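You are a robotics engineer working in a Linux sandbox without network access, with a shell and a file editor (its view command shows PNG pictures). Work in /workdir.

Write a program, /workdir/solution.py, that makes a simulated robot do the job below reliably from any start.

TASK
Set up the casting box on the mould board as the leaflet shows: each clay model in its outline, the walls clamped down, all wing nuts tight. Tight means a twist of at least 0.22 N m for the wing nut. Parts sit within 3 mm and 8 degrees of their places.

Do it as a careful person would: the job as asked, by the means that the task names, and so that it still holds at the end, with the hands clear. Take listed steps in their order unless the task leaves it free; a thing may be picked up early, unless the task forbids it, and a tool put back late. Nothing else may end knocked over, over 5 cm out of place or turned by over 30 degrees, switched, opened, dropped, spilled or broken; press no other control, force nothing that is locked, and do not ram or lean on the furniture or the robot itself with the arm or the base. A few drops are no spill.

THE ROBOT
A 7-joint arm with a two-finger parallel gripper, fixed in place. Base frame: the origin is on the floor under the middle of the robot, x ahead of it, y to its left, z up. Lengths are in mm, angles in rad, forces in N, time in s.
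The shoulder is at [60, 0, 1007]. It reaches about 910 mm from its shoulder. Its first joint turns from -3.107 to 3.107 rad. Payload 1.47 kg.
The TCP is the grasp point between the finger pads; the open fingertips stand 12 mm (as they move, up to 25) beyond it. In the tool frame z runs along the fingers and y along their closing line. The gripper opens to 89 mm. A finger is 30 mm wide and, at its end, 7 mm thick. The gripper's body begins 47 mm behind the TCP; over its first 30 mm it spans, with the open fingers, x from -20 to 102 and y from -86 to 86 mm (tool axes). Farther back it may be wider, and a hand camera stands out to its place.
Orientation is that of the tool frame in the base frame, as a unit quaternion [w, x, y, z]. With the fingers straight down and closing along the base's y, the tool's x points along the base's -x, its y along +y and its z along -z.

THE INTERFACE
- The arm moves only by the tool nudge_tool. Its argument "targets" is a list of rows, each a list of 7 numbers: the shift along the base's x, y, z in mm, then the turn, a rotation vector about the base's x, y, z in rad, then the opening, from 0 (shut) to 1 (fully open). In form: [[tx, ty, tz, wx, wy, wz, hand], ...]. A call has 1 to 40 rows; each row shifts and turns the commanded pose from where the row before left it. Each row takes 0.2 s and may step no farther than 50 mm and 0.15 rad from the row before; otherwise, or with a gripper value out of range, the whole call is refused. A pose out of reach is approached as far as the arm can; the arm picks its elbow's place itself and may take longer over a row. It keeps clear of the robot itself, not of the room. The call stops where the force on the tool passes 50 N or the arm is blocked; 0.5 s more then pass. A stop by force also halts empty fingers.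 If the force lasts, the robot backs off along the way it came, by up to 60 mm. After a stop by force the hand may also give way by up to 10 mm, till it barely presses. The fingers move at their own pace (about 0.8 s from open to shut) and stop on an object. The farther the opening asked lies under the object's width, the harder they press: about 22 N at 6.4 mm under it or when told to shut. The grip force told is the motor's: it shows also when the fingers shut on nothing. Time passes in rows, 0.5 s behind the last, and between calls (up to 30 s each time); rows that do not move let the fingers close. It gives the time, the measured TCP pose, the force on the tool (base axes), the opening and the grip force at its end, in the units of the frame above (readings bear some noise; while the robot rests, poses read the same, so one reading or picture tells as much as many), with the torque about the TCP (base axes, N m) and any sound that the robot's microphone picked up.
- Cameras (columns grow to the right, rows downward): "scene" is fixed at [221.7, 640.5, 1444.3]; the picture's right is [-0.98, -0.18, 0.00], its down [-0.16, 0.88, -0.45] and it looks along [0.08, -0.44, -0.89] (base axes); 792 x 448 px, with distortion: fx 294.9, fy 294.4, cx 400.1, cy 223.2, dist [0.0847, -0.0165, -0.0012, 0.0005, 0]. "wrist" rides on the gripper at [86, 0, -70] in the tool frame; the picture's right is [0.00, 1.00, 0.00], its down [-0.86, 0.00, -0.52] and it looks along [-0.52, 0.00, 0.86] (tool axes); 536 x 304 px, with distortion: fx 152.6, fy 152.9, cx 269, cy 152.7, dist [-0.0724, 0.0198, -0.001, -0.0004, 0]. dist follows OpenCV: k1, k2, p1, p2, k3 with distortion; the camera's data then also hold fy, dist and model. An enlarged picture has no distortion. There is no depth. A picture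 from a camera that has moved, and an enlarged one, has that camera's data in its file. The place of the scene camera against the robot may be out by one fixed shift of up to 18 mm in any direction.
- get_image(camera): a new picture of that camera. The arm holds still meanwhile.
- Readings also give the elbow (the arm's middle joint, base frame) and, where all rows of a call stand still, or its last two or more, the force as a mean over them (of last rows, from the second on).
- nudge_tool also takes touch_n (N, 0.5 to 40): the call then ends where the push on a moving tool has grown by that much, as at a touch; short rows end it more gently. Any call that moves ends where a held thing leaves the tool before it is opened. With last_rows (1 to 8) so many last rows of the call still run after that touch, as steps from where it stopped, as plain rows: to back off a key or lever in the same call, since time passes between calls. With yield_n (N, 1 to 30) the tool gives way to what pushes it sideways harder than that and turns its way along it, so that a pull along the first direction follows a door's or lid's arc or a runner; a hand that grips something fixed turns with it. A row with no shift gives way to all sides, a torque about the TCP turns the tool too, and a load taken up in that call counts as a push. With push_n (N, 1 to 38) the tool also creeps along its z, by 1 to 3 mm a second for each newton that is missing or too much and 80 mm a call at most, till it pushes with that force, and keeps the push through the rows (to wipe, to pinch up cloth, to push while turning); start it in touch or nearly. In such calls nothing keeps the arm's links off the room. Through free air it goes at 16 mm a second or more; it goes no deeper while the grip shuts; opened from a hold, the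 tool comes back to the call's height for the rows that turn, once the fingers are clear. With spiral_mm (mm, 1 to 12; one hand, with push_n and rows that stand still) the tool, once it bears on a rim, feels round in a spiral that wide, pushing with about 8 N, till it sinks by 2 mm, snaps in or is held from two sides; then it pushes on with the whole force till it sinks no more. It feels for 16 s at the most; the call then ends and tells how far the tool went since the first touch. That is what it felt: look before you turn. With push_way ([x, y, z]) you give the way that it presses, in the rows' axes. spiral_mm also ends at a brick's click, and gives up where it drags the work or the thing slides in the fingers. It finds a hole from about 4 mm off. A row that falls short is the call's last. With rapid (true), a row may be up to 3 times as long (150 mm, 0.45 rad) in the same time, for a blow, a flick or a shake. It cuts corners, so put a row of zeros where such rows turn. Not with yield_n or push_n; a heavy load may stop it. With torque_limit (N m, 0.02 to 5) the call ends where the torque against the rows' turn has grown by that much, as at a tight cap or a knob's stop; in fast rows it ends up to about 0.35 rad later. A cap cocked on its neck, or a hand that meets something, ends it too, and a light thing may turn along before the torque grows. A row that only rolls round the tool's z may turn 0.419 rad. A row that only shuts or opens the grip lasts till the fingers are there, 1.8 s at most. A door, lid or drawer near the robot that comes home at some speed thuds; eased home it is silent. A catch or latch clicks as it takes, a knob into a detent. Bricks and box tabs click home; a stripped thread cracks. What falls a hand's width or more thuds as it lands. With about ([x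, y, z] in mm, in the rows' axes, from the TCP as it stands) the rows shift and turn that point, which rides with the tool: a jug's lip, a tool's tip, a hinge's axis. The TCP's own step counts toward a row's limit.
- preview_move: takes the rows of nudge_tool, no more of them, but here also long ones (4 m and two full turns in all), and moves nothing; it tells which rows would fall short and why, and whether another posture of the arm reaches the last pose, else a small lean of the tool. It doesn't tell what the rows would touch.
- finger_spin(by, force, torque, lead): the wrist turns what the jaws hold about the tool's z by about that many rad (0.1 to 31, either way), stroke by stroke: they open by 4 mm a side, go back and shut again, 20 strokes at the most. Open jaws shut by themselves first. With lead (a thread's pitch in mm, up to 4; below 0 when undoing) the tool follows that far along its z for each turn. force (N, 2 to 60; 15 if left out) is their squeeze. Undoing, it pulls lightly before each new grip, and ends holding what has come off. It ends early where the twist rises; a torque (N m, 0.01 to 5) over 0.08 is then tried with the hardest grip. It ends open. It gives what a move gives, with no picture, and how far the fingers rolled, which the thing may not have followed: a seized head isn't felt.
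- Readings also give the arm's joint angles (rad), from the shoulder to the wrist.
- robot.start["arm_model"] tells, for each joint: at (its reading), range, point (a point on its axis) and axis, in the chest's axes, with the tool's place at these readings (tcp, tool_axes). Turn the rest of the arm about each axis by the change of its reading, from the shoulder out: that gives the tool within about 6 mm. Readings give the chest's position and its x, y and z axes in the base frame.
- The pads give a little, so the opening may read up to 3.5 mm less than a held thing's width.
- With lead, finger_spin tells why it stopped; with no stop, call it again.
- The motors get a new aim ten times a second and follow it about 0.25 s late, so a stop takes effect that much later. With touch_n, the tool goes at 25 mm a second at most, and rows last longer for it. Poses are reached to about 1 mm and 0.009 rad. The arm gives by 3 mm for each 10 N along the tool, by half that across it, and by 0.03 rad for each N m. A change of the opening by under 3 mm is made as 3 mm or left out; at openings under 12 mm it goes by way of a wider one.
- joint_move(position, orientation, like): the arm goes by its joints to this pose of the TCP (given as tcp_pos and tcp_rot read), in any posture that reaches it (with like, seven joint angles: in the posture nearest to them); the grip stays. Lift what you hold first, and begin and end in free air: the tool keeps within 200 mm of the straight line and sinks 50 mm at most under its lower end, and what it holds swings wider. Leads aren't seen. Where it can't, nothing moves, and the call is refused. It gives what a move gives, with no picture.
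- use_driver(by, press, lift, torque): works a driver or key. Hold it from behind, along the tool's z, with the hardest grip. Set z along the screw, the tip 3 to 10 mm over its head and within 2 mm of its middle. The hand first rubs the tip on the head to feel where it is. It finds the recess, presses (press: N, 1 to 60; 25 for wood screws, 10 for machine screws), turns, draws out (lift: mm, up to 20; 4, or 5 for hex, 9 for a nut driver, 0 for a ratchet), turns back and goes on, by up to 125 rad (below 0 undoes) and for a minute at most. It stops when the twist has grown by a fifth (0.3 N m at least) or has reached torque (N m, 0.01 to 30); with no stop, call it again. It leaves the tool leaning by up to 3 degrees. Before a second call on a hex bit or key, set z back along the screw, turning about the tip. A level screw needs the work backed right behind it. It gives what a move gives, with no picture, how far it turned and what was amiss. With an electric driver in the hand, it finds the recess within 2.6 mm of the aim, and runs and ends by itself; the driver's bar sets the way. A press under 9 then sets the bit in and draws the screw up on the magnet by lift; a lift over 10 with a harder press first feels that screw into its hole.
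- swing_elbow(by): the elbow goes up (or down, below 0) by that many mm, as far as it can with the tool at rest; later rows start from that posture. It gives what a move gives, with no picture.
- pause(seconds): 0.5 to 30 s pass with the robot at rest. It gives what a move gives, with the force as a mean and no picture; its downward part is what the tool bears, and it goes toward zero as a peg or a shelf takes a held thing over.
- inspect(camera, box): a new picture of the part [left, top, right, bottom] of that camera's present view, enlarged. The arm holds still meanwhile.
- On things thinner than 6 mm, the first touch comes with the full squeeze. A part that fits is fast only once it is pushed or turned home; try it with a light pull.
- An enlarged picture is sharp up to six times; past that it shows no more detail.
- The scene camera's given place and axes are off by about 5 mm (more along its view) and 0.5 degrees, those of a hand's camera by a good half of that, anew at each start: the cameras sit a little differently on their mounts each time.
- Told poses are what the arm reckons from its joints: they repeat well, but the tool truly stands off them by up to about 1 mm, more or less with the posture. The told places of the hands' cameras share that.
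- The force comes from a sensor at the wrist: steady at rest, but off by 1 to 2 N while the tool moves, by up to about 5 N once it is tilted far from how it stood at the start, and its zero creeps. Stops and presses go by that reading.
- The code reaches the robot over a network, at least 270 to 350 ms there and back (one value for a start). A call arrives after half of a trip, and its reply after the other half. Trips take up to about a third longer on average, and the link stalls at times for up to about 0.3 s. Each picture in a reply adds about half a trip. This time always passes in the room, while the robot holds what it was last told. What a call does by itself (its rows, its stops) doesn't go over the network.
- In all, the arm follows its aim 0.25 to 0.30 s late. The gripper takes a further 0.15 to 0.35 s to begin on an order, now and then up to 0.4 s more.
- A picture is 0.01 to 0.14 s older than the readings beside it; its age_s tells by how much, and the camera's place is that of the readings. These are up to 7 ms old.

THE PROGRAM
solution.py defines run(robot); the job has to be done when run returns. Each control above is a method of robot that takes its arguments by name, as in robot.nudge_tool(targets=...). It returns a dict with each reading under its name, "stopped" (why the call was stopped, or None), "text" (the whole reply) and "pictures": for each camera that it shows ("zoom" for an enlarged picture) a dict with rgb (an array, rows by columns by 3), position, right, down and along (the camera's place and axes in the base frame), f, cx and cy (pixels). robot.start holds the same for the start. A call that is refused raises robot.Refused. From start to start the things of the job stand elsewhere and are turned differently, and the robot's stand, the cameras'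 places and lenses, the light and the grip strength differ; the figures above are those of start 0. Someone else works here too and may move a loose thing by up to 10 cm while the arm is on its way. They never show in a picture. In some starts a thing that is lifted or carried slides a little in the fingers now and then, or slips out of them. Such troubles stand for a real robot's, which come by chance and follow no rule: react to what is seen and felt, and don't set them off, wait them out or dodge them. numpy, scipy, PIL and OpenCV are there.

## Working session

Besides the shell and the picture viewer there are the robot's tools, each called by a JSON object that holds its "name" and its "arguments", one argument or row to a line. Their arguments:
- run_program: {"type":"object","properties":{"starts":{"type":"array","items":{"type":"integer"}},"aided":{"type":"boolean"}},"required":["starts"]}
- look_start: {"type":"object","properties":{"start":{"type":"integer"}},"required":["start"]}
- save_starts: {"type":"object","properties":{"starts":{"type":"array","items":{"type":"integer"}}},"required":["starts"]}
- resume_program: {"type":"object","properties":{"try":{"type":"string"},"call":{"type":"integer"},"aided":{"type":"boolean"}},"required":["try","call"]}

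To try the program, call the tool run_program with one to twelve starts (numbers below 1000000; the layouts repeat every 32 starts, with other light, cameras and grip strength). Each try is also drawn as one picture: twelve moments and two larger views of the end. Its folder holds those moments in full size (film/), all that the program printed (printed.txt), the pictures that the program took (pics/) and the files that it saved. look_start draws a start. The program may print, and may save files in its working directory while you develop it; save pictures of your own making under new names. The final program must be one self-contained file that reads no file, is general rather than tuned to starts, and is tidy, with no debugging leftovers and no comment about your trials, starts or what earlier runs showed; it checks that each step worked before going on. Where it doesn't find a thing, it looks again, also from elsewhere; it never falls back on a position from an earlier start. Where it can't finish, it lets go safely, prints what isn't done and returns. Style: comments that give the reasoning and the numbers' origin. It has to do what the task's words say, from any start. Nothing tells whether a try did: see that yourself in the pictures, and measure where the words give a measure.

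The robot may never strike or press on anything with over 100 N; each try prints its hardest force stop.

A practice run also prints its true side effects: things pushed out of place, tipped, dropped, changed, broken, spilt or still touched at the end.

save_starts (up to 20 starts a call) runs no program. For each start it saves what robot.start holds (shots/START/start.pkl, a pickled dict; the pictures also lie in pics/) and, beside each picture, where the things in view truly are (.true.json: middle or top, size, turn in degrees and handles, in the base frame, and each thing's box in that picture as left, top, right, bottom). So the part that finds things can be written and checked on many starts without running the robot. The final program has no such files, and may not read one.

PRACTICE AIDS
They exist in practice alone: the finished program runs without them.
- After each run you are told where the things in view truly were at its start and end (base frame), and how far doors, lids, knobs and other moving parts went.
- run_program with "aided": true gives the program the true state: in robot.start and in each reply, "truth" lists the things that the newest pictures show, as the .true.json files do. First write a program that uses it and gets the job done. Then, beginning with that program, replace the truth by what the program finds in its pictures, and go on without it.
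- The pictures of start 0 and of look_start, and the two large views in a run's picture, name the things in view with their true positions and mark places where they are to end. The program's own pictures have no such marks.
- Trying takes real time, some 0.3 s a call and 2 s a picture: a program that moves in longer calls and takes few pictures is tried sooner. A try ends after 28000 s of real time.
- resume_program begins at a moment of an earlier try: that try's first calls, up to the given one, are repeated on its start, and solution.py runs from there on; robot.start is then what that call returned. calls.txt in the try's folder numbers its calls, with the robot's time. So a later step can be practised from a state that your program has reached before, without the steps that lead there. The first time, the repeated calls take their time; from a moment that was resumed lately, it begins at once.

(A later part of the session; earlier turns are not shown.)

```bash
cd /workdir && cat dev/p7.py dev/p9.py
```

```text
# ---------------------------------------------------------------------------
# Knowing where things are.
# ---------------------------------------------------------------------------
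RACK_FLOOR = 6.0    # the walls stand that far above the table
AS_LAID_OUT, ON_TABLE, ANY_LEVEL = range(3)    # how a thing that is looked for may lie
# How much of a part has to show its colour. Brass glints, and a washer is small and has a hole.
COLOUR_SHARE = {**dict.fromkeys(KIT, 0.55), "washer": 0.35, "nut": 0.15}
# The table is surveyed in tiles of 430 x 340 mm round the board; the second set lies across the first's seams.
TILE_HALF = (215, 170)
TILES = ([(0, 250), (-400, 250), (-400, -60), (0, -60), (400, -60), (400, 280)],
         [(500, 100), (250, -100), (250, 150), (200, 300), (-200, 300), (-250, 100), (-250, -100), (-520, 100)])
# Large things are identified first, so that parts of them aren't taken for small ones.
SURVEY_ORDER = (["leaflet"], ["tub"], ["bar"], ["long wall"], ["short wall"], list(MODELS), ["nut"], ["washer"])


class Finder(Worker):
    def find_board(self):
        """Finds the board, and from several views of it the hand camera's true place."""
        arm = self.arm
        arm.set_gap(FULL_GAP)
        # The arm may start above the ceiling, with its wrist at the end stop and its elbow to one side.
        height = min(arm.T[2, 3], self.ceiling - 295)
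        self.rise(height - arm.T[2, 3])
        arm.straighten(self.tool_pose(arm.T[:3, 3], 0))
        score, board = max((spot_board(Picture(data), arm.shoulder, 800) for data in self.pictures.values()),
                           key=lambda found: found[0])
        for bearing in (0.3, 1.0, -0.4, 1.7):
            if score > 0.6:
                self.bench = Bench(board, arm.shoulder)
                self.go_to_view(board[:3, 3], 260, out=0.12)
                guesses = [board @ flat(0, 0, z, yaw + half) for z in range(-24, 25, 12)
                           for yaw in np.radians(range(-4, 5, 2)) for half in (0, np.pi)]
                picture = self.look(box(OUTLINES.point, board, 36))
                fit = fit_outlines(picture, guesses, 36)
                if fit.support > 0.7:
                    return self.calibrate(picture, fit.T)
            # The arm may hide the board: look again, with both cameras, with the arm elsewhere.
            arm.move(arm.cartesian([bearing, 380, height, 0, 0, 0]))
            views = [Picture(arm.robot.get_image(camera=name)["pictures"][name]) for name in self.pictures]
            score, board = max((spot_board(view, arm.shoulder, 800) for view in views), key=lambda found: found[0])
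        raise Failed("the mould board wasn't found")

    def calibrate(self, picture, board):
        pictures, boards, self.white = [picture], [board], white_of(picture, board)
        board = flat(*board[:3, 3], yaw_of(board))
        self.bench = Bench(board, self.arm.shoulder)
        sideways = unit(np.cross(UP, board[:3, 3] - self.arm.shoulder))
        # Turning the wrist shows the camera's offset, leaning its height, and going sideways its roll.
        for shift, wrist, out, side in ((0, 2.3, 0, 0), (0, 1.1, 0, 0.3), (140, 0, 0.1, 0), (0, 0, 0.4, 0),
                                        (-140, 0, 0.1, 0), (0, -1.1, 0, -0.3), (0, -2.3, 0, 0), (0, 0, -0.15, 0)):
            T = self.view_pose(board[:3, 3] + shift * sideways, 215, wrist, out, side)
            if not self.reaches(T):
                continue
            with contextlib.suppress(NoWay):
                self.travel(T)
                picture = self.look(box(OUTLINES.point, board, 12))
                fit = fit_outlines(picture, [shifted(board, UP * z) for z in (-5, 0, 5)], 15)
                if fit.support > 0.7:
                    pictures.append(picture)
                    boards.append(fit.T)
        self.correction, board, scatter = calibrate(pictures, boards)
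        if len(pictures) < 4 or scatter > 0.8:
            raise Failed("the views of the board don't agree")
        self.bench = Bench(board, self.arm.shoulder)

    def missing(self):
        wanted = {"leaflet": 1, "tub": 1, **{kind: len(places) for kind, places in KIT.items()}}
        kinds = [thing.kind for thing in self.bench.things]
        return [kind for kind, count in wanted.items() for _ in range(count - kinds.count(kind))]

    def levels(self, kind, where):
        """The heights at which a kind of thing is looked for."""
        table, board = self.bench.table, self.bench.board[2, 3]
        levels = [table + RACK_FLOOR] * ("wall" in kind) + [table]
        if where == ANY_LEVEL and kind in KIT:
            levels += {board, board + KIT[kind][0][2, 3] + THREAD_START * (kind == "nut")}
        return levels

    def identify(self, pictures, frame, half, kinds, keep, least, where, without=None):
        """Things of these kinds that the pictures show beside the known ones, the clearest first."""
        bench, heights, found = self.bench, self.bench.heights(1, without), []
        for level in self.levels(kinds[0], where):
            search = Search(pictures, shifted(frame, UP * (level - frame[2, 3])), half, bench.screens(without))
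            for kind, rests in itertools.product(kinds, [RESTS] + [FALLEN, AWKWARD] * (where != AS_LAID_OUT)):
                for merit, T, picture in search.find(kind, rests.get(kind, []), keep):
                    thing = Thing(kind, T, rests is AWKWARD)
                    on_board = (np.abs(apply(inv(bench.board), thing.centre)[:2]) < BOARD_HALF).all()
                    buried = on_board and level + 8 < bench.board[2, 3]
                    floating = heights.room(apply(T, thing.shape.point)) > (RACK_FLOOR if on_edge(thing) else RELIEF) + 0.5
                    if kind in KIT and colour_share(picture, kind, T, search.known) < COLOUR_SHARE[kind]:
                        merit -= 0.35
                    # The tub's outline is so plain that a part of it is enough.
                    if merit > (0.6 if kind == "tub" else least) and not buried and not floating:
                        if kind not in MODELS or self.is_model(thing, picture):
                            found.append((merit, thing))
        return [thing for _, thing in sorted(found, key=lambda f: -f[0])]

    def patches(self, pictures, frame, half, kind, without=None):
        bench, family = self.bench, kind.split()[-1]
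        things = [t for t in bench.things if t is not without]
        alike = [t for t in things if t.kind.endswith(family) or t.kind not in KIT]    # the leaflet shows them all
        studs = [fixture for fixture in bench.fixtures if fixture[0] is STUD]
        return Patches(kind, pictures, frame, half,
                       [(t.shape, t.T) for t in alike] + bench.rack * (family == "wall") + studs * (kind == "washer"),
                       [(t.shape, t.T) for t in things if t not in alike] + bench.rack + bench.fixtures)

    def is_model(self, model, picture):
        """Whether a match is no empty outline, which shows its pegs, and is the right way up: a back shows holes.

        Pegs and holes are darker than their surroundings by a tenth or more.
        """
        sight = unit(model.centre - picture.eye)
        for name in MODELS:
            place = self.bench.board @ KIT[name][0] @ flat(0, 0, 4)
            if (np.linalg.norm(np.cross(sight, place[:3, 3] - picture.eye)) < 8
                    and peg_tone(picture, name, place) < 0.94):
                return False
        if upright(model):
            return peg_tone(picture, model.kind, model.T @ OVERTURNED) > 0.88
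        return not face_down(model) or peg_tone(picture, model.kind, model.T) < 0.88

    def survey(self, tiles, where=AS_LAID_OUT):
        """Looks the table over for whatever isn't on the bench's list."""
        bench, pictures, frame, half = self.bench, [], self.bench.board @ flat(0, 130, 0), (660, 375)
        for x, y in tiles:
            tile = bench.board @ flat(x, y, -BOARD_THICK)
            with contextlib.suppress(NoWay):
                self.go_to_view(tile[:3, 3], 300, out=0.36)
                pictures.append(self.look(apply(tile, np.c_[rect(-1, 1, -1, 1) * TILE_HALF, np.zeros(4)])))
        if not pictures:
            raise Failed("the camera can't be brought over the table")
        for group in SURVEY_ORDER:
            missing = [kind for kind in self.missing() if kind in group]
            if missing:
                keep = 4 + 2 * missing.count(missing[0])
                for thing in self.identify(pictures, frame, half, sorted(set(missing)), keep, 0.72, where):
                    if thing.kind in self.missing() and self.fits_in(thing):
                        bench.add(thing)
        for kind in set(self.missing()) & set(KIT) if where == ANY_LEVEL else []:
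            for spot in self.patches(pictures, frame, half, kind).spots()[:1]:
                bench.things.append(Thing(kind, flat(*spot) @ pose(-SHAPES[kind].middle), askew=True))
        walls = [thing for thing in bench.loose() if "wall" in thing.kind]
        if walls and not bench.rack:
            x, y, _ = np.mean([wall.centre for wall in walls], axis=0)
            bench.rack = [(RACK, flat(x, y, bench.table, yaw_of(walls[0].T)))]

    def fits_in(self, thing):
        """Whether a newly found thing has its place to itself."""
        x, y, _ = apply(inv(thing.T), self.bench.board[:3, 3])
        if thing.kind == "leaflet" and (-y < abs(x) or apply(inv(self.bench.board), thing.centre)[1] < 0):
            return False    # it stands behind the board and faces it; elsewhere a table's corner looks the same
        inner = apply(thing.T, thing.shape.middle + 0.8 * (thing.shape.point - thing.shape.middle))
        return not any(other.shape.holds(apply(inv(other.T), inner)).any() for other in self.bench.things)

    def locate(self, thing):
        """Brings a thing's pose up to date by a close look; if it has gone, by wider looks and from other sides."""
        frame, tried = flat(*thing.centre), []
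        if not thing.askew and not thing.bad_grasps:
            wrist = wrap(self.arm.polar(thing.T @ FINGERS_DOWN)[3] + np.pi / 2, np.pi) if thing.long else 0.0
            self.go_to_view(thing.centre, 210 if thing.long else 150, wrist)
            picture = self.look(box(thing.shape.vertices, thing.T, 22))
            for found in self.identify([picture], frame, [thing.shape.radius + 22] * 2, [thing.kind], 4,
                                       0.75 if thing.long else 0.9, ON_TABLE, thing)[:1]:
                thing.T, thing.askew = found.T, found.askew
                return True
        half = [thing.shape.radius + 160] * 2
        for wrist in (0, 1.5, -1.5):
            self.go_to_view(thing.centre, 260, wrist)
            picture = self.look(box(thing.shape.vertices, thing.T, 160))
            matches = self.identify([picture], frame, half, [thing.kind], 6, 0.8, ANY_LEVEL, thing)
            spots = self.patches([picture], frame, np.add(half, 100), thing.kind, thing).spots()
            for spot in [match.centre for match in matches[:1]] + spots[:2] + [thing.centre]:
                if all(np.linalg.norm(spot - other) > 20 for other in tried):
                    tried.append(spot)
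                    if self.examine(thing, spot):
                        return True
        return False

    def examine(self, thing, spot):
        """Looks at a spot from three sides, which tells heights and tilts; says whether the thing lies there."""
        shape, frame, pictures = thing.shape, flat(*spot), []
        reach = np.array((70, 70, 45) if thing.long else (20, 20, 30))
        for out, side in ((0, 0), (0.25, 0.35), (0.25, -0.35)):
            with contextlib.suppress(NoWay):
                self.go_to_view(spot, 230 if thing.long else 150, 0, out, side)
                pictures.append(self.look(box(np.zeros((1, 3)), frame, (shape.radius + 25, shape.radius + 25, 20))))
        if len(pictures) < 2:
            return False
        half, screens = reach[:2] + shape.radius + 15, self.bench.screens(thing)
        matches = self.identify(pictures, frame, half, [thing.kind], 4, 0.75, ANY_LEVEL, thing)[:4]
        fits = [refine(shape, match.T, pictures, (2, 2, 0.1, 0.003, 0.003, 0.1), screens=screens) for match in matches]
        fit, match = max(zip(fits, matches), key=lambda pair: pair[0].support, default=(None, None))
        if fit and fit.support > 0.68:
            thing.T, thing.askew = match.T, match.askew
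            return True
        patches = self.patches(pictures, frame, half, thing.kind, thing)
        if not patches.spots():
            return False
        fit = refine(shape, patches.fit(reach), pictures, (3, 3, 3, 0.1, 0.1, 0.1), screens=screens)
        if fit.support < 0.4 or patches.covered(fit.T).mean() < 0.35:
            return False
        thing.T, thing.askew = fit.T, True
        return True

    def find(self, kind, near):
        """A loose thing of this kind, freshly located."""
        bench = self.bench
        for tiles in (None, *TILES):
            if tiles:
                self.survey(tiles, ANY_LEVEL)
            # What has been missed twice waits until its fellows are out of the way.
            for thing in sorted(bench.loose(kind), key=lambda t: (len(t.bad_grasps) // 2, not upright(t),
                                                                  np.linalg.norm(t.centre - near))):
                if self.locate(thing):
                    return thing
                bench.things.remove(thing)
        raise Failed(f"no {kind} is to be found")


# ---------------------------------------------------------------------------
# The wing nuts, and the job as a whole.
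# ---------------------------------------------------------------------------
SNUG, TIGHT = 0.15, 0.4    # N m; the job asks for 0.22, and the wrist's reading is good to 0.04
TWIST_RATE = 8.0    # N m for each rad that the hand turns against a seated nut (it feels like 6 to 10)


class Job(Fitter):
    clamped = False

    def grip_nut(self, nut, way=1):
        """The tool pose that takes a nut on its stud by the hub, with the wrist wound back for a turn this way."""
        return min((grasp.T for grasp in hub_grasps(nut)),
                   key=lambda T: (way * self.arm.polar(T)[3] + WRIST_LIMIT) % (2 * np.pi))

    def regrip(self, nut, way=1):
        """Opens past the wings, winds the wrist back and shuts again."""
        arm, T = self.arm, self.grip_nut(nut, way)
        back = arm.polar(arm.aim)[3] - arm.polar(T)[3]
        count = int(abs(back) / 0.4) + 1    # a row that only rolls may turn 0.419 rad
        steps = [STILL, difference(T @ flat(0, 0, 0, back), arm.aim, np.eye(3))]
        steps += [np.r_[0, 0, 0, 0, 0, back / count]] * count + [STILL] * 2
        arm.rows(steps + [STILL] * 2, [NUT_SPAN + 10] * len(steps) + [0] * 2)
        if arm.stopped or abs(arm.gap - 2 * NUT_HUB) > 4:
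            raise Failed("the jaws didn't get hold of a nut on its stud")
        self.hold = inv(T) @ nut.T

    def turn_nut(self, nut, angle, pace, **options):
        """Turns the gripped nut down its thread (up, below 0), in strokes; says whether the twist stopped it."""
        arm, way = self.arm, np.sign(angle)
        while way * angle > 0.01:
            stroke = min(way * angle, WRIST_LIMIT - way * arm.polar(arm.aim)[3])
            if stroke < min(way * angle, 1.0):
                self.regrip(nut, way)
                continue
            start, wrist = arm.aim @ self.hold, arm.polar(arm.aim)[3]
            turns = way * np.linspace(0, stroke, int(stroke / pace) + 2)[1:]
            arm.follow([start @ flat(0, 0, -PITCH * a / 2 / np.pi, -a) @ inv(self.hold) for a in turns], **options)
            turned = arm.polar(arm.aim)[3] - wrist
            nut.T = nut.T @ flat(0, 0, -PITCH * turned / 2 / np.pi, -turned)
            if arm.stopped:
                return True
            angle -= turned
        return False

    def reach_nut(self, nut):
        """Looks how a nut stands on its stud, and brings the open jaws down beside the flats of its wings."""
        self.arm.set_gap(NUT_SPAN + 10)
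        self.travel(shifted(self.grip_nut(nut), UP * 32))
        picture, screens = self.look(box(nut.shape.vertices, nut.T, 14)), self.bench.screens(nut)
        poses = [nut.T @ flat(0, 0, 0, yaw) for yaw in np.arange(-1.6, 1.6, 0.08)]
        fit = max((refine(nut.shape, T, [picture], (0.4, 0.4, 2, 0.003, 0.003, 0.1), screens=screens)
                   for T in sweep(nut.shape, poses, grid(UP, UP, 8, 0, 1), [picture], 0.7, screens)),
                  key=lambda fit: fit.support)
        if fit.support < 0.5:
            nut.T = nut.T @ flat(0, 0, 0, 1.0)    # so that the next look comes from another side
            raise Failed("a nut isn't seen on its stud")
        nut.T = flat(*nut.T[:2, 3], fit.T[2, 3], yaw_of(fit.T))
        if self.lower(self.grip_nut(nut), 4, 4) > 2.5:
            raise Failed("a finger met something beside a nut")

    def screw_on(self, place):
        """Starts a nut that rests on its stud's thread, and runs it down to 1 mm above its washer."""
        arm, nut, seat = self.arm, self.bench.part_at("nut", place), (self.bench.board @ place)[2, 3]
        self.reach_nut(nut)
        nut.T[2, 3] = min(nut.T[2, 3], seat + THREAD_START)
        for _ in range(6):
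            self.regrip(nut)
            # The arm gives by 2.5 mm under 5 N: so much it presses while turning, and then pulls.
            arm.move(shifted(arm.aim, -UP * 2.5))
            self.turn_nut(nut, WRIST_LIMIT - arm.polar(arm.aim)[3], 0.14, torque_limit=SNUG)
            low = arm.T[2, 3]
            arm.move(shifted(arm.aim, UP * 5.5))
            caught = arm.T[2, 3] - low < 1.5
            arm.move(shifted(arm.aim, UP * (low - arm.aim[2, 3])))
            nut.T[2, 3] = (arm.aim @ self.hold)[2, 3]
            if caught:
                self.turn_nut(nut, max(0, nut.T[2, 3] - seat - 1) / PITCH * 2 * np.pi, 0.4, torque_limit=SNUG)
                self.release(8)
                return True
        raise Failed("a nut doesn't take the thread")

    def tighten(self, place, twist, undo=0.0):
        """Turns a nut until it withstands a twist while the hand rests, and then back by undo.

        The jaws take the hub, and when that slips they come up against the flats of the wings.
        """
        arm, nut, seat = self.arm, self.bench.part_at("nut", place), (self.bench.board @ place)[2, 3]
        self.reach_nut(nut)
        zero = arm.torque[2]
        self.regrip(nut)
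        for _ in range(120):    # the bar gives: the last 0.3 N m may take 2 rad
            felt = arm.torque[2] - zero
            if felt >= twist or nut.T[2, 3] < seat - 3:
                break
            if felt < 0.05 and not self.turn_nut(nut, np.pi, 0.1, torque_limit=0.13):
                continue
            # A stop lets the twist go again, so the rest is done in steps that can't overshoot by much.
            self.turn_nut(nut, (twist + 0.1 - felt) / TWIST_RATE, 0.04)
        if felt < twist:
            raise Failed("a nut turns on without getting tight")
        if nut.T[2, 3] > seat + 3:    # a picture tells the height within 1.2 mm
            raise Failed("a nut has jammed above its washer")
        if undo:
            self.turn_nut(nut, -undo, 0.14)
        self.release(8)
        return True

    def clamp(self):
        """Tightens the two nuts of each bar by turns.

        A bar rocks on its wall: the first nut levers the far end up until the second nut stops it.
        So the first is eased again, by the 0.8 rad that the wings have between the jaws and 1 rad
        more, which lets the second bring the bar down level. The last round proves that all four hold.
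        """
        places = KIT["nut"]
        for first, second in (places[::2], places[1::2]):
            self.persist(self.tighten, first, SNUG, 1.8)
            for place in (second, first):
                self.persist(self.tighten, place, TIGHT)
        for place in places[::-1]:
            self.persist(self.tighten, place, TIGHT)
        self.clamped = True

    def install(self, kind, place):
        """Takes a part one step toward its place; says whether it is there."""
        if self.bench.part_at(kind, place):
            return True
        entry = self.bench.board @ place @ flat(0, 0, THREAD_START * (kind == "nut"))
        thing = self.find(kind, entry[:3, 3])
        if kind == "nut" and np.linalg.norm(thing.T[:3, 3] - entry[:3, 3]) < 5:    # it has dropped onto its stud
            thing.T, thing.placed = flat(*entry[:3, 3], yaw_of(thing.T)), True
            return True
        grasp, goal = self.plan(thing) or (None, None)
        if not grasp:
            self.make_way(thing)
        elif goal is None:
            self.stand_up(thing, grasp)
        else:
            self.pick(thing, grasp)
            self.seat(goal)
            thing.T = goal
            self.release(rise=100 if thing.long else 60)
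            if not self.sits(thing):
                raise Failed(f"the {kind} isn't seen in its place")
            thing.placed = True
        return thing.placed

    def persist(self, step, *arguments):
        """Repeats a step until it says that it is done, freeing the hand after any trouble."""
        trouble = None
        for _ in range(20):
            try:
                if trouble:
                    self.clear_hand()
                    trouble = None
                if step(*arguments):
                    return
            except Failed as failure:
                trouble = failure
                print(f"Trying again: {trouble}.")
        raise trouble or Failed("a part can't be brought to where the hand can take it")

    def assemble(self, kinds):
        for kind in kinds:
            for place in KIT[kind]:
                self.persist(self.install, kind, place)
                if kind == "nut":
                    self.persist(self.screw_on, place)

    def review_models(self):
        """Says whether all models are still in their outlines; any that isn't is put in again."""
        board = self.bench.board
        self.arm.set_gap(FULL_GAP)
        self.go_to_view(board[:3, 3], 230, out=0.17)
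        picture = self.look(box(OUTLINES.point, board, 12))
        models = [thing for thing in self.bench.things if thing.kind in MODELS]
        for model in models:
            model.placed = model.placed and self.sits(model, picture)
        if all(model.placed for model in models):
            return True
        self.assemble(MODELS)
        return False

    def run(self):
        self.find_board()
        for tiles in TILES:
            if self.missing():
                self.survey(tiles)
        self.assemble(MODELS)
        self.persist(self.review_models)
        self.assemble(KIT)
        self.clamp()
        self.persist(self.review_models)    # this also leaves the open hand well above the box

    def give_up(self, trouble):
        """Lets go safely and tells what is left to do."""
        left = ["everything"]
        if self.bench:
            with contextlib.suppress(Failed):
                self.clear_hand()
            if self.held:    # there was no way to a free spot: it goes down gently where it is
                with contextlib.suppress(Failed):
                    self.lower(flat(0, 0, self.bench.table), 4, 3)
                    self.release()
            counts = {kind: sum(not self.bench.part_at(kind, place) for place in KIT[kind]) for kind in KIT}
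            left = [f"placing {count} x {kind}" for kind, count in counts.items() if count]
            left += ["tightening the nuts"] * (not self.clamped)
        print(f"Stopped, because {trouble}. Not done: {', '.join(left) or 'the last check'}.")


def run(robot):
    job = Job(robot)
    try:
        job.run()
        print("The casting box is set up and clamped.")
    except Failed as trouble:
        job.give_up(trouble)
```

```bash
cd /workdir && cat dev/p8.py dev/dbg.py
```

```text
# ---------------------------------------------------------------------------
# Taking things and putting them in their places.
# ---------------------------------------------------------------------------
# How far above its place a part first meets what takes it (a model meets its pegs).
ENTRY = {"long wall": GROOVE_DEPTH, "short wall": WALL_HEIGHT, "bar": STUD_TOP - WALL_TOP,
         "washer": STUD_TOP - WALL_TOP - BAR_THICK, "nut": 10.5, **dict.fromkeys(MODELS, 11.0)}
# In how many turns about the vertical a part fits its place.
SYMMETRY = {**dict.fromkeys(MODELS, 1), "leaf": 2, "long wall": 2, "short wall": 2, "bar": 2, "washer": 8, "nut": 24}
# Leans of the hand about its closing line and across it, the safest first. Across, one finger stands
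# higher than the other: by 5 to 8 mm for the last ones, which is all that the low parts allow.
LEANS = ((0, 0), (0.2, 0), (0.35, 0), (0.5, 0), (0, 0.14), (0.35, 0.14), (0.55, 0.14), (0.7, 0.2))


class Fitter(Finder):
    def choose(self, thing, grasps, goals=()):
        """The best free grasp, and the best of the goals for it, or None."""
        whole = self.bench.heights(6)
        maps = [(self.bench.heights(margin, thing), margin, cost) for margin, cost in ((7, 0), (4, 0.7), (2, 2), (0.5, 5))]

        def trouble(grasp, T, gap):
            fingers = apply(T, finger_points(round(grasp.width), round(gap)))
            cost = next((cost for heights, margin, cost in maps if margin >= grasp.margin and heights.room(fingers) > 0.3),
                        np.inf)
            if cost == np.inf or whole.room(self.hand_points(T, gap)) < 4:
                return np.inf
            in_reach = self.reaches(T) and self.reaches(shifted(T, UP * 50))
            return cost + 0.3 * abs(self.arm.polar(T)[3]) if in_reach else np.inf

        least, best = np.inf, None
        for grasp in sorted(grasps, key=lambda grasp: grasp.cost):
            cost = grasp.cost + trouble(grasp, grasp.T, grasp.gap) if grasp.cost < least else np.inf
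            for goal in (goals or [None]) if cost < least else []:
                total = cost + (trouble(grasp, goal @ inv(grasp.hold), grasp.width + 8) if goals else 0)
                if total < least:
                    least, best = total, (grasp, goal)
        return best

    def plan(self, thing):
        """The grasp for a thing's next step and the pose that it leads to (none for a lying thing), or None."""
        kind = thing.kind
        if thing.askew:
            return None
        if not upright(thing):
            return self.choose(thing, tipping_grasps(thing))
        place = self.bench.board @ next(place for place in KIT[kind] if not self.bench.part_at(kind, place))
        turns = np.linspace(0, 2 * np.pi, SYMMETRY[kind], endpoint=False)
        return self.choose(thing, placing_grasps(thing),
                           [place @ flat(0, 0, THREAD_START * (kind == "nut"), turn) for turn in turns])

    def pick(self, thing, grasp):
        arm = self.arm
        thing.bad_grasps.append(yaw_of(grasp.T))    # until it has held
        arm.set_gap(grasp.gap)
        height = np.ptp(apply(thing.T, thing.shape.vertices)[:, 2])
        self.travel(shifted(grasp.T, UP * (height - tip_height(thing) + 12)))
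        if self.lower(grasp.T, 3.5, 4) > 2.5:
            raise Failed(f"a finger met something on the way down to the {thing.kind}")
        self.lift(thing, grasp)
        thing.bad_grasps.pop()

    def lift(self, thing, grasp):
        arm = self.arm
        arm.set_gap(0)
        self.width = arm.gap
        if not grasp.least < self.width < grasp.width + 4:
            arm.set_gap(grasp.gap)
            raise Failed(f"the jaws shut to {self.width:.0f} mm, the {thing.kind} measures {grasp.width:.0f}")
        self.held, self.hold = thing, grasp.hold
        self.rise(30)

    def release(self, play=4.0, rise=60.0):
        self.held = None
        self.arm.set_gap(self.arm.gap + 2 * play)
        if rise:
            self.rise(rise)

    def grounded(self, T):
        """The tool pose T, raised or lowered until the held thing or a finger touches the table."""
        points = np.vstack([apply(self.hold, self.held.shape.vertices), finger_points(round(self.width))])
        return shifted(T, UP * (self.bench.table - apply(T, points)[:, 2].min()))

    def free_spots(self, poses_at, margin):
        """Tool poses with the held thing on the table and a margin away from all else, the nearest first.

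        poses_at(point) gives the tool poses to try with the TCP over a point.
        """
        arm, bench, shape = self.arm, self.bench, self.held.shape
        wide, near = bench.heights(margin, self.held), bench.heights(10, self.held)
        spots = [arm.cartesian([bearing, radius, bench.table + 60, 0, 0, 0])[:3, 3]
                 for radius in range(380, 661, 20) for bearing in np.arange(-1.5, 2.4, 0.05)]
        for spot in sorted(spots, key=lambda spot: np.linalg.norm(spot - arm.T[:3, 3])):
            for T in poses_at(spot) if wide.room(spot[None]) > 59 and bench.on_table([spot], 10) else []:
                T = self.grounded(T)
                if (wide.room(apply(T @ self.hold, shape.point)) > -1 and near.room(self.hand_points(T, 60)) > 4
                        and bench.on_table(box(shape.vertices, T @ self.hold, 0), 10)):
                    yield T

    def best_spot(self, poses_at):
        """The nearest free spot from which the held thing can make its next step; failing that, the nearest."""
        thing, spots = self.held, []
        for margin in (55, 32, 10)[not thing.askew:]:    # room to topple, or for the fingers on any side
            for T in itertools.islice(self.free_spots(poses_at, margin), 40 if upright(thing) else 300):
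                if thing.askew:
                    return T
                spots.append(T)
                thing.let_go(T @ self.hold, self.bench.table)
                planned = self.plan(thing)
                # The wrist keeps 0.5 rad in hand, as the thing won't lie just as planned.
                if planned and abs(self.arm.polar(planned[0].T)[3]) < WRIST_LIMIT - 0.5:
                    return T
        if not spots:
            raise Failed(f"there is no free spot for the {thing.kind}")
        return spots[0]

    def put_down(self, T, play, rise):
        """From just above T, lowers the held thing until the table takes it, and lets it go."""
        early = self.lower(shifted(T, -UP * 25), 1.5, 2.5) - 25
        if early > RELIEF + 2 and not self.held.askew:
            # Either something lies there, or the thing hangs lower than thought: another spot will tell.
            self.bench.clutter.append((self.held.shape, self.held.T))
            self.hold = inv(self.arm.T) @ shifted(self.held.T, -UP * early)
            raise Failed(f"the {self.held.kind} touched down too early")
        if abs(self.arm.aim[2, 1]) > 0.1:    # the lower finger sinks as it opens
            self.rise(play * abs(self.arm.aim[2, 1]))
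        self.held.let_go(self.held.T, self.bench.table)
        self.release(play, rise)

    def righted(self):
        """The tool's turn that brings the held thing toward its nearest rest, as far as a lean of 35 degrees allows."""
        tool, kind = pose(turn=rotvec(self.arm.T)), self.held.kind
        if not self.held.askew:
            return tool
        twins = [(1, 1, 1), (-1, -1, 1)] + [(1, 1, -1)] * (kind in ("bar", "washer"))
        ups = [((tool @ self.hold)[:3, :3] @ (rest.T[2, :3] * twin), 0.5 * (rest not in RESTS[kind]))
               for rest in RESTS[kind] + FALLEN.get(kind, []) for twin in twins]
        up, _ = min(ups, key=lambda up: np.arccos(0.999 * up[0][2]) + up[1])
        turns = (pose(turn=unit(np.cross(up, UP)) * angle) @ tool
                 for angle in np.linspace(np.arccos(0.999 * up[2]), 0, 20))
        return next((T for T in turns if -T[2, 2] > np.cos(0.61)), tool)

    def set_aside(self):
        """Puts the held thing down where the upright hand reaches it easily."""
        arm, askew, tool = self.arm, self.held.askew, self.righted()

        def poses_at(spot):
            swing = arm.polar(flat(*spot) @ FINGERS_DOWN)[0] - arm.polar(arm.T)[0]
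            turns = (0, 0.5, -0.5, 1, -1, 1.5, -1.5)
            return filter(self.reaches, (flat(*spot, swing + turn) @ tool for turn in turns))

        T = self.best_spot(poses_at)
        self.travel(shifted(T, UP * (40 if askew else 25)))
        self.put_down(T, 7, 0)
        if askew:    # going straight up, a leaning finger would push it back
            self.move(arm.aim @ pose(-UP * 30))
        self.rise(60)

    def fetch(self, thing, grasps=fetching_grasps):
        """Moves a thing from where it can't be taken properly, leaning the hand as little as its reach needs."""
        for along, across in LEANS:
            if across and on_edge(thing) and not thing.askew:    # it would be tilted, and topple when let go
                break
            best = self.choose(thing, grasps(thing, along, across))
            if best:
                self.pick(thing, best[0])
                self.set_aside()
                return True
        return False

    def pushes(self, thing):
        """Free ways to push a thing with the back of a shut finger, as (first tool pose, shift); the plainest first."""
        bench, points, fingers = self.bench, apply(thing.T, thing.shape.point), finger_points(0)
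        whole, others = bench.heights(6), bench.heights(1, thing)
        for (along, across), length, turn in itertools.product(
                ((0, 0), (0.25, 0), (0, 0.3), (0.4, 0.4), (0, 0.6)), (45, 75, 105), np.radians(range(0, 360, 15))):
            line = flat(*thing.centre, yaw_of(bench.board) + turn)
            # The finger, 7 mm thick, comes down 13 mm behind the thing and ends 2 mm above the table.
            x, y, _ = apply(inv(line), points).T
            back = y[np.abs(x) < 30].min() - 20
            way = np.linspace(0, length + 13, 12)[:, None] * line[:3, 1]
            middles = thing.centre + way * length / (length + 13)
            # It may graze what it lies against, so only its inner four fifths need a free way.
            if (others.room((0.8 * (points - thing.centre) + middles[:, None]).reshape(-1, 3)) < -1
                    or not bench.on_table(middles[-1:], 5)):
                continue
            for lean, half in itertools.product(both_ways(along, across), (0, np.pi)):
                T = line @ flat(0, back, 0, half) @ FINGERS_DOWN @ pose(turn=(*lean, 0)) @ pose(-UP * tip_length(0))
                T = shifted(T, UP * (thing.foot + 2 - apply(T, fingers)[:, 2].min()))
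                if all(self.reaches(shifted(T, shift)) for shift in (way[0], way[-1], UP * 50)):
                    for start in (shifted(T, offset * line[:3, 0]) for offset in (0, 8, -8, 14, -14)):
                        if all(others.room(apply(start, fingers) + shift) > 0.3
                               and whole.room(self.hand_points(start, 0) + shift) > 4 for shift in way):
                            yield start, way[-1]
                            break

    def shove(self, thing):
        """Pushes a thing along the table to where the jaws can take it; says whether there was a way."""
        arm = self.arm
        for T, shift in self.pushes(thing):
            start, thing.T = thing.T, shifted(thing.T, shift - 13 * unit(shift))
            if any(self.choose(thing, fetching_grasps(thing, *lean)) for lean in LEANS[:4]):
                end, thing.T = thing.T, start
                arm.set_gap(0)
                self.travel(shifted(T, UP * 40))
                if self.lower(T, 3.5, 4) > 2.5:
                    raise Failed(f"a finger met something behind the {thing.kind}")
                arm.rows([np.r_[shift / 30, 0, 0, 0]] * 30 + [STILL] * 2, touch_n=6)
                thing.T = end
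                self.move(shifted(arm.aim, -5 * unit(shift)))
                self.rise(50)
                return True
            thing.T = start
        return False

    def make_way(self, thing):
        """Gets a thing, or else a neighbour that hems it in, onto a free spot."""
        if not thing.askew and (self.fetch(thing) or not on_edge(thing) and self.shove(thing)):
            return
        if self.fetch(thing, rough_grasps):
            return
        thing.bad_grasps.append(0.0)
        for other in sorted(self.bench.loose(), key=lambda t: np.linalg.norm(t.centre - thing.centre))[1:4]:
            apart = np.linalg.norm(apply(other.T, other.shape.point) - thing.centre, axis=1).min()
            if apart < thing.shape.radius + 40 and "wall" not in other.kind and self.locate(other) and self.fetch(other):
                return
        raise Failed(f"the {thing.kind} can't be taken where it lies")

    def stand_up(self, thing, grasp):
        """Tips a lying thing onto its foot: the hand leans over, in the arm's own plane, and lets it go on the table.

        The hand can't lean far enough for a nut whose axis dips, so that one is first laid level. A model that
        lies face down is first stood on its rim, where the jaws keep it from rolling while they take it anew.
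        """
        angles = [NUT_DIP] if dipping(thing) else [np.radians(87) - WALL_HEAD_START] if thing.long else TIPPINGS
        twice = face_down(thing)
        self.pick(thing, grasp)

        def poses_at(spot):
            poses = [self.tool_pose(spot, 0, angle) for angle in angles] if self.arm.radius(spot) > 510 else []
            return [T for T in poses if self.arm.posture(T) is not None]    # nearer in, the elbow would fold up

        tipped = self.best_spot(poses_at)
        above = self.tool_pose(tipped[:3, 3] + UP * 100, 0)
        self.travel(above)
        if abs(self.arm.joints[2]) > 0.1:
            self.arm.straighten(above)
        try:
            self.move(shifted(tipped, UP * 100))
            self.move(shifted(tipped, UP * 12))
            if twice:
                self.put_down(tipped, 2, 5)
                grasp = tipping_grasps(thing)[0]
                grasp.least = MODEL_THICK    # it may have rolled a little
                self.move(grasp.T)
                self.lift(thing, grasp)
                tipped = self.grounded(tipped)
                self.move(shifted(tipped, UP * 20))
            self.put_down(tipped, min(7.5, (grasp.gap - grasp.width) / 2) if thing.long else 7.5, 0)
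            if thing.long:    # a finger has to come out of the slot the way it went in
                tipped = self.arm.aim @ pose(-UP * 20)
                self.move(tipped, 5)
        finally:
            self.arm.move(shifted(tipped, UP * 100), 20)
            self.arm.move(above)

    def measure_hold(self):
        """Finds how the held thing really sits in the jaws."""
        thing, tool = self.held, self.arm.T
        shape, axes, expected = thing.shape, tool[:3, :3], tool @ self.hold
        picture = self.look(box(shape.vertices, expected, 14))
        # The jaws square and centre a flat-sided thing; the rest is as the grasp left it.
        firm = (3, 0.3, 0.3, 0.004, 0.01, 0.003) if thing.long else (2.5, 1, 0.7, 0.02, 0.02, 0.1)
        fit = refine(shape, expected, [picture], firm, axes)
        # It may also have slid along the pads, or turned between them.
        pitches, yaws = (np.arange(-0.2, 0.21, 0.02), [0]) if thing.long else [np.arange(-0.3, 0.31, 0.1)] * 2
        pad = pose((0, 0, tip_length(self.width) - 6))
        poses = [tool @ pad @ pose(turn=(0, pitch, yaw)) @ inv(pad) @ self.hold for pitch in pitches for yaw in yaws]
        for guess in sweep(shape, poses, grid(axes[:, 0], axes[:, 2], 14, 8, 1), [picture], 0.7):
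            slid = refine(shape, guess, [picture], np.multiply(firm, (1, 1, 4, 1, 4, 1)), axes)
            if slid.support > fit.support + 0.06:
                fit = slid
        if fit.support < 0.45:
            raise Failed(f"the {thing.kind} doesn't sit in the jaws as it should")
        self.hold = inv(tool) @ fit.T
        return fit

    def take_anew(self, goal, hold):
        """Stands the held wall on the level surface beside its place, and takes it again with this hold.

        The camera sees a held wall edge on, and may miss that it has slid or tilted by a few mm.
        """
        outward = -np.sign(apply(inv(goal), self.bench.board[:3, 3])[1])
        T = goal @ flat(14, 13 * outward, ENTRY[self.held.kind])    # clear of the groove and of all slots
        self.travel(shifted(T @ inv(self.hold), UP * 25))
        self.lower(shifted(T @ inv(self.hold), -UP * 8), 2, 3)
        self.arm.set_gap(self.width + 6)
        self.hold = hold
        self.move(T @ inv(hold))
        self.arm.set_gap(0)

    def seat(self, goal):
        """Lowers the held part into its place, which the height of the hand then tells.

        The fits leave under 1 mm of play, about what the arm is out by. So a part that lands on a rim is
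        lifted and tried 0.9 to 1.7 mm aside, each time in a new direction (by the golden angle, 2.4 rad).
        """
        arm, thing, kind, first_hold = self.arm, self.held, self.held.kind, self.hold
        # A peg or a groove's rim holds a part up by 4 to 6 mm, the top of a stud by 10 mm or more.
        slack = 2.0 if kind in MODELS else 2.5 if "wall" in kind else 4.5
        for attempt in range(3):
            if attempt and "wall" in kind:
                self.take_anew(goal, first_hold)
                self.rise(5)
            else:
                self.travel(shifted(goal @ inv(self.hold), UP * (ENTRY[kind] + (25 if thing.long else 12))))
            self.measure_hold()
            height = ENTRY[kind] + 5
            for probe in range(7):
                radius, angle = 0.9 * probe ** 0.35, 2.4 * (probe + 7 * attempt) - 0.8
                home = goal @ flat(radius * np.cos(angle), radius * np.sin(angle), 0) @ inv(self.hold)
                self.move(shifted(home, UP * height))
                for step, touch in ((2, 3), (1.5, 7)):
                    if height > 0.8:
                        height = self.lower(shifted(home, -UP * 4), step, touch) - 4
                if height <= slack:
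                    return
                if height > ENTRY[kind] + 1.5 and not thing.long:
                    # It hangs lower than thought. A picture tells the direction to it well, but not the distance.
                    sight = self.hold[:3, 3] - self.mount[:3, 3]
                    self.hold, height = shifted(self.hold, sight * (height - ENTRY[kind]) / sight[2]), ENTRY[kind]
                self.rise(3)
                height += 3
            self.rise(max(0, ENTRY[kind] + 12 - height))
        raise Failed(f"the {kind} doesn't go into its place")

    def sits(self, thing, picture=None):
        """Whether a part is seen at its pose, within 2.3 mm and 5 degrees, from here or from another side."""
        for wrist in (None, 0.8, -0.8):
            if wrist:
                self.go_to_view(thing.centre, 210 if thing.long else 150, wrist)
            if wrist or not picture:
                picture = self.look(box(thing.shape.vertices, thing.T, 12))
            fit = refine(thing.shape, thing.T, [picture], (3, 3, 0.2, 0.003, 0.003, 0.1),
                         screens=self.bench.screens(thing))
            off = difference(fit.T, thing.T, np.eye(3))
            if fit.support > 0.5 and np.linalg.norm(off[:3]) < 2.3 and abs(off[5]) < 0.09:
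                return True
        return False

    def clear_hand(self):
        """After any trouble: ends with the jaws empty and above the things."""
        if not self.held:
            self.arm.set_gap(self.arm.gap + 8)
        heights = self.bench.heights(2, self.held)
        self.rise(np.clip(25 - heights.room(self.moving_points(self.arm.T)), 0, 70))
        if self.held:
            self.set_aside()


# ---- development trace ----
import pickle,time as _time,traceback
np.set_printoptions(precision=1,suppress=True,linewidth=220)
_S=dict(calls=0,t=0,shots=[],job=None,states={},depth=0)
class _Spy:
    def __init__(s,r): s.r=r;s.start=r.start;s.Refused=r.Refused
    def __getattr__(s,n):
        def f(**k):
            d=getattr(s.r,n)(**k);_S['calls']+=1;_S['t']=d.get('t',_S['t']);st=d.get('stopped');_S['truth']=d.get('truth')
            extra=[l for l in d['text'].split('\n') if any(w in l for w in('sound','heard','spiral','felt','short','reach','thud','crack','click'))]
            if n!='inspect' and (extra or (st and 'as much as was asked' not in st and 'by the amount asked' not in st) or 'push_n' in k): _log('  !',n,{a:b for a,b in k.items() if a!='targets'} if n=='nudge_tool' else '',(st or '')[:160],[e[:200] for e in extra if e[:30]!=(st or '')[:30]],'gap',d.get('finger_gap'),'F',d.get('force'))
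            return d
        return f
def _log(*a):
    with open('log.txt','a') as f: print('%4d %4.0f'%(_S['calls'],_S['t']),*a,file=f)
def _d(A,B,axes=np.eye(3)): return difference(A,B,axes)*[1,1,1,57.3,57.3,57.3]
def _state(j): return dict(c=j.correction,B=j.bench.board,things=[(t.kind,t.T.copy(),t.placed) for t in j.bench.things],rack=[T for _,T in j.bench.rack],ground=cv2.convexHull(j.bench.ground.astype(np.float32))[:,0],mount=j.mount,ceiling=j.ceiling,aim=j.arm.aim,hand=j.arm.hand,pictures={k:{a:b for a,b in v.items() if a!='rgb'} for k,v in j.pictures.items()})
def _wrap(name,after):
    f=getattr(Job,name)
    def g(s,*a,**k):
        pre=(s.hold,a[0].T.copy() if a and hasattr(a[0],'kind') else None);r=f(s,*a,**k);after(s,r,pre,*a,**k);return r
    setattr(Job,name,g)
_wrap('calibrate',lambda s,r,p,*a:_log('cal',s.correction[:3,3],np.degrees(rotvec(s.correction)).round(2).tolist(),s.bench.board[:3,3],'%.2f'%np.degrees(yaw_of(s.bench.board))))
_wrap('survey',lambda s,r,p,*a,**k:(_log('survey missing',s.missing()),_S['states'].setdefault('survey',_state(s))))
_wrap('locate',lambda s,r,p,t:_log('locate',t.kind,r,t.centre,'moved %.1f'%np.linalg.norm(t.T[:3,3]-p[1][:3,3]),'lean %.0f'%np.degrees(lean_of(t.T))+' ASKEW'*t.askew,'merit',_S.pop('merit',None),'r %.0f'%s.arm.radius(t.centre)))
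_loc=Job.locate
def _locate(s,t):
    _S.setdefault('locates',[]).append((_S['calls'],s.bench.things.index(t),{k:v for k,v in _state(s).items() if k not in('pictures','ground')}));return _loc(s,t)
Job.locate=_locate
_wrap('pick',lambda s,r,p,t,g:_log('pick',t.kind,'w %.1f gap %.1f play %.1f'%(g.width,s.arm.gap,(g.gap-g.width)/2),'polar',s.arm.polar(g.T)[3:].round(2).tolist(),'J3 %.2f'%s.arm.joints[2]))
_wrap('measure_hold',lambda s,r,p:_log(' hold',_d(s.hold,p[0]),'sup %.2f'%r.support))
_wrap('lower',lambda s,r,p,T,st,to:_log('  lower %.1f'%r,bool(s.arm.stopped),'err',_d(s.arm.T,s.arm.aim)[[0,1,5]].round(2).tolist()) if s.held else (_log('  lower(pick) %.1f'%r) if s.arm.stopped else None))
_wrap('seat',lambda s,r,p,g:_log(' seated',_d(s.arm.T@s.hold,g,g[:3,:3]),'F',s.arm.force))
_wrap('sits',lambda s,r,p,t,*a:_log(' sits',t.kind,r,_S.get('fit')))
_wrap('shove',lambda s,r,p,t:_log(' shove',t.kind,r,t.centre))
_wrap('take_anew',lambda s,r,p,*a:_log(' anew gap',s.arm.gap))
_wrap('set_aside',lambda s,r,p:_log(' aside',s.arm.T[:3,3]))
_wrap('stand_up',lambda s,r,p,n,g:_log(' stood',n.centre,s.arm.joints))
_wrap('screw_on',lambda s,r,p,pl:(_log('== screwed'),_S['states'].update({_S['calls']:_state(s)})))
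_wrap('turn_nut',lambda s,r,p,n,a,pace,**k:_S.setdefault('tw',[]).append(('%.2f'%s.arm.torque[2] if abs(a)<1 else '|' if r else '~')) if k.get('torque_limit')!=SNUG else _log('  turn %.2f'%a,r,'z %.2f'%(n.T[2,3]-s.bench.board[2,3]-66),'tcp %.1f'%(s.arm.T[2,3]-s.bench.board[2,3]),'gap',s.arm.gap,'F',s.arm.force,'M %.2f'%s.arm.torque[2]))
_wrap('reach_nut',lambda s,r,p,n:_log('reach nut z %.2f'%(n.T[2,3]-s.bench.board[2,3]-66),_d(n.T,p[1]),'M %.2f'%s.arm.torque[2]))
_wrap('tighten',lambda s,r,p,pl,*a:(_log('== tight',a,'z %.2f'%(s.bench.part_at('nut',pl).T[2,3]-s.bench.board[2,3]-66),'twists',' '.join(_S.pop('tw',[]))),_S['states'].update({_S['calls']:_state(s)})))
def _inst(s,r,p,k,pl):
    if _S['calls'] not in _S['states']:
        _S['states'][_S['calls']]=_state(s)
        if r: _log('== installed',k)
_wrap('install',_inst)
def _look(s,pic,p,pts): _S['shots'].append(dict(call=_S['calls'],jpg=cv2.imencode('.jpg',pic.rgb,[cv2.IMWRITE_JPEG_QUALITY,92,cv2.IMWRITE_JPEG_SAMPLING_FACTOR,cv2.IMWRITE_JPEG_SAMPLING_FACTOR_444])[1],truth=_S.get('truth'),f=pic.f,centre=pic.centre,told=pic.told,T=s.arm.T,gap=s.arm.gap,hold=s.hold if s.held else None,kind=s.held and s.held.kind))
_wrap('look',_look)
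_find=Search.find
def _f(s,*a,**k):
    r=_find(s,*a,**k);_S['merit']=sorted(_S.get('merit',[])+[round(float(x[0]),2) for x in r])[::-1][:2];return r
Search.find=_f
_refine=refine
def refine(sh,T,*a,**k):
    r=_refine(sh,T,*a,**k);_S['fit']='%s sup %.2f'%(_d(r.T,T),r.support);return r
_F=Failed.__init__
def _fi(s,*a): _F(s,*a);_log('  FAILED',*a)
Failed.__init__=_fi
_run=run
def run(robot):
    try: _run(_Spy(robot))
    finally:
        _log('end, cpu %.0f'%_time.process_time());pickle.dump(dict(locates=_S.get('locates'),shots=_S['shots'],states=_S['states']),open('trace.pkl','wb'))
```

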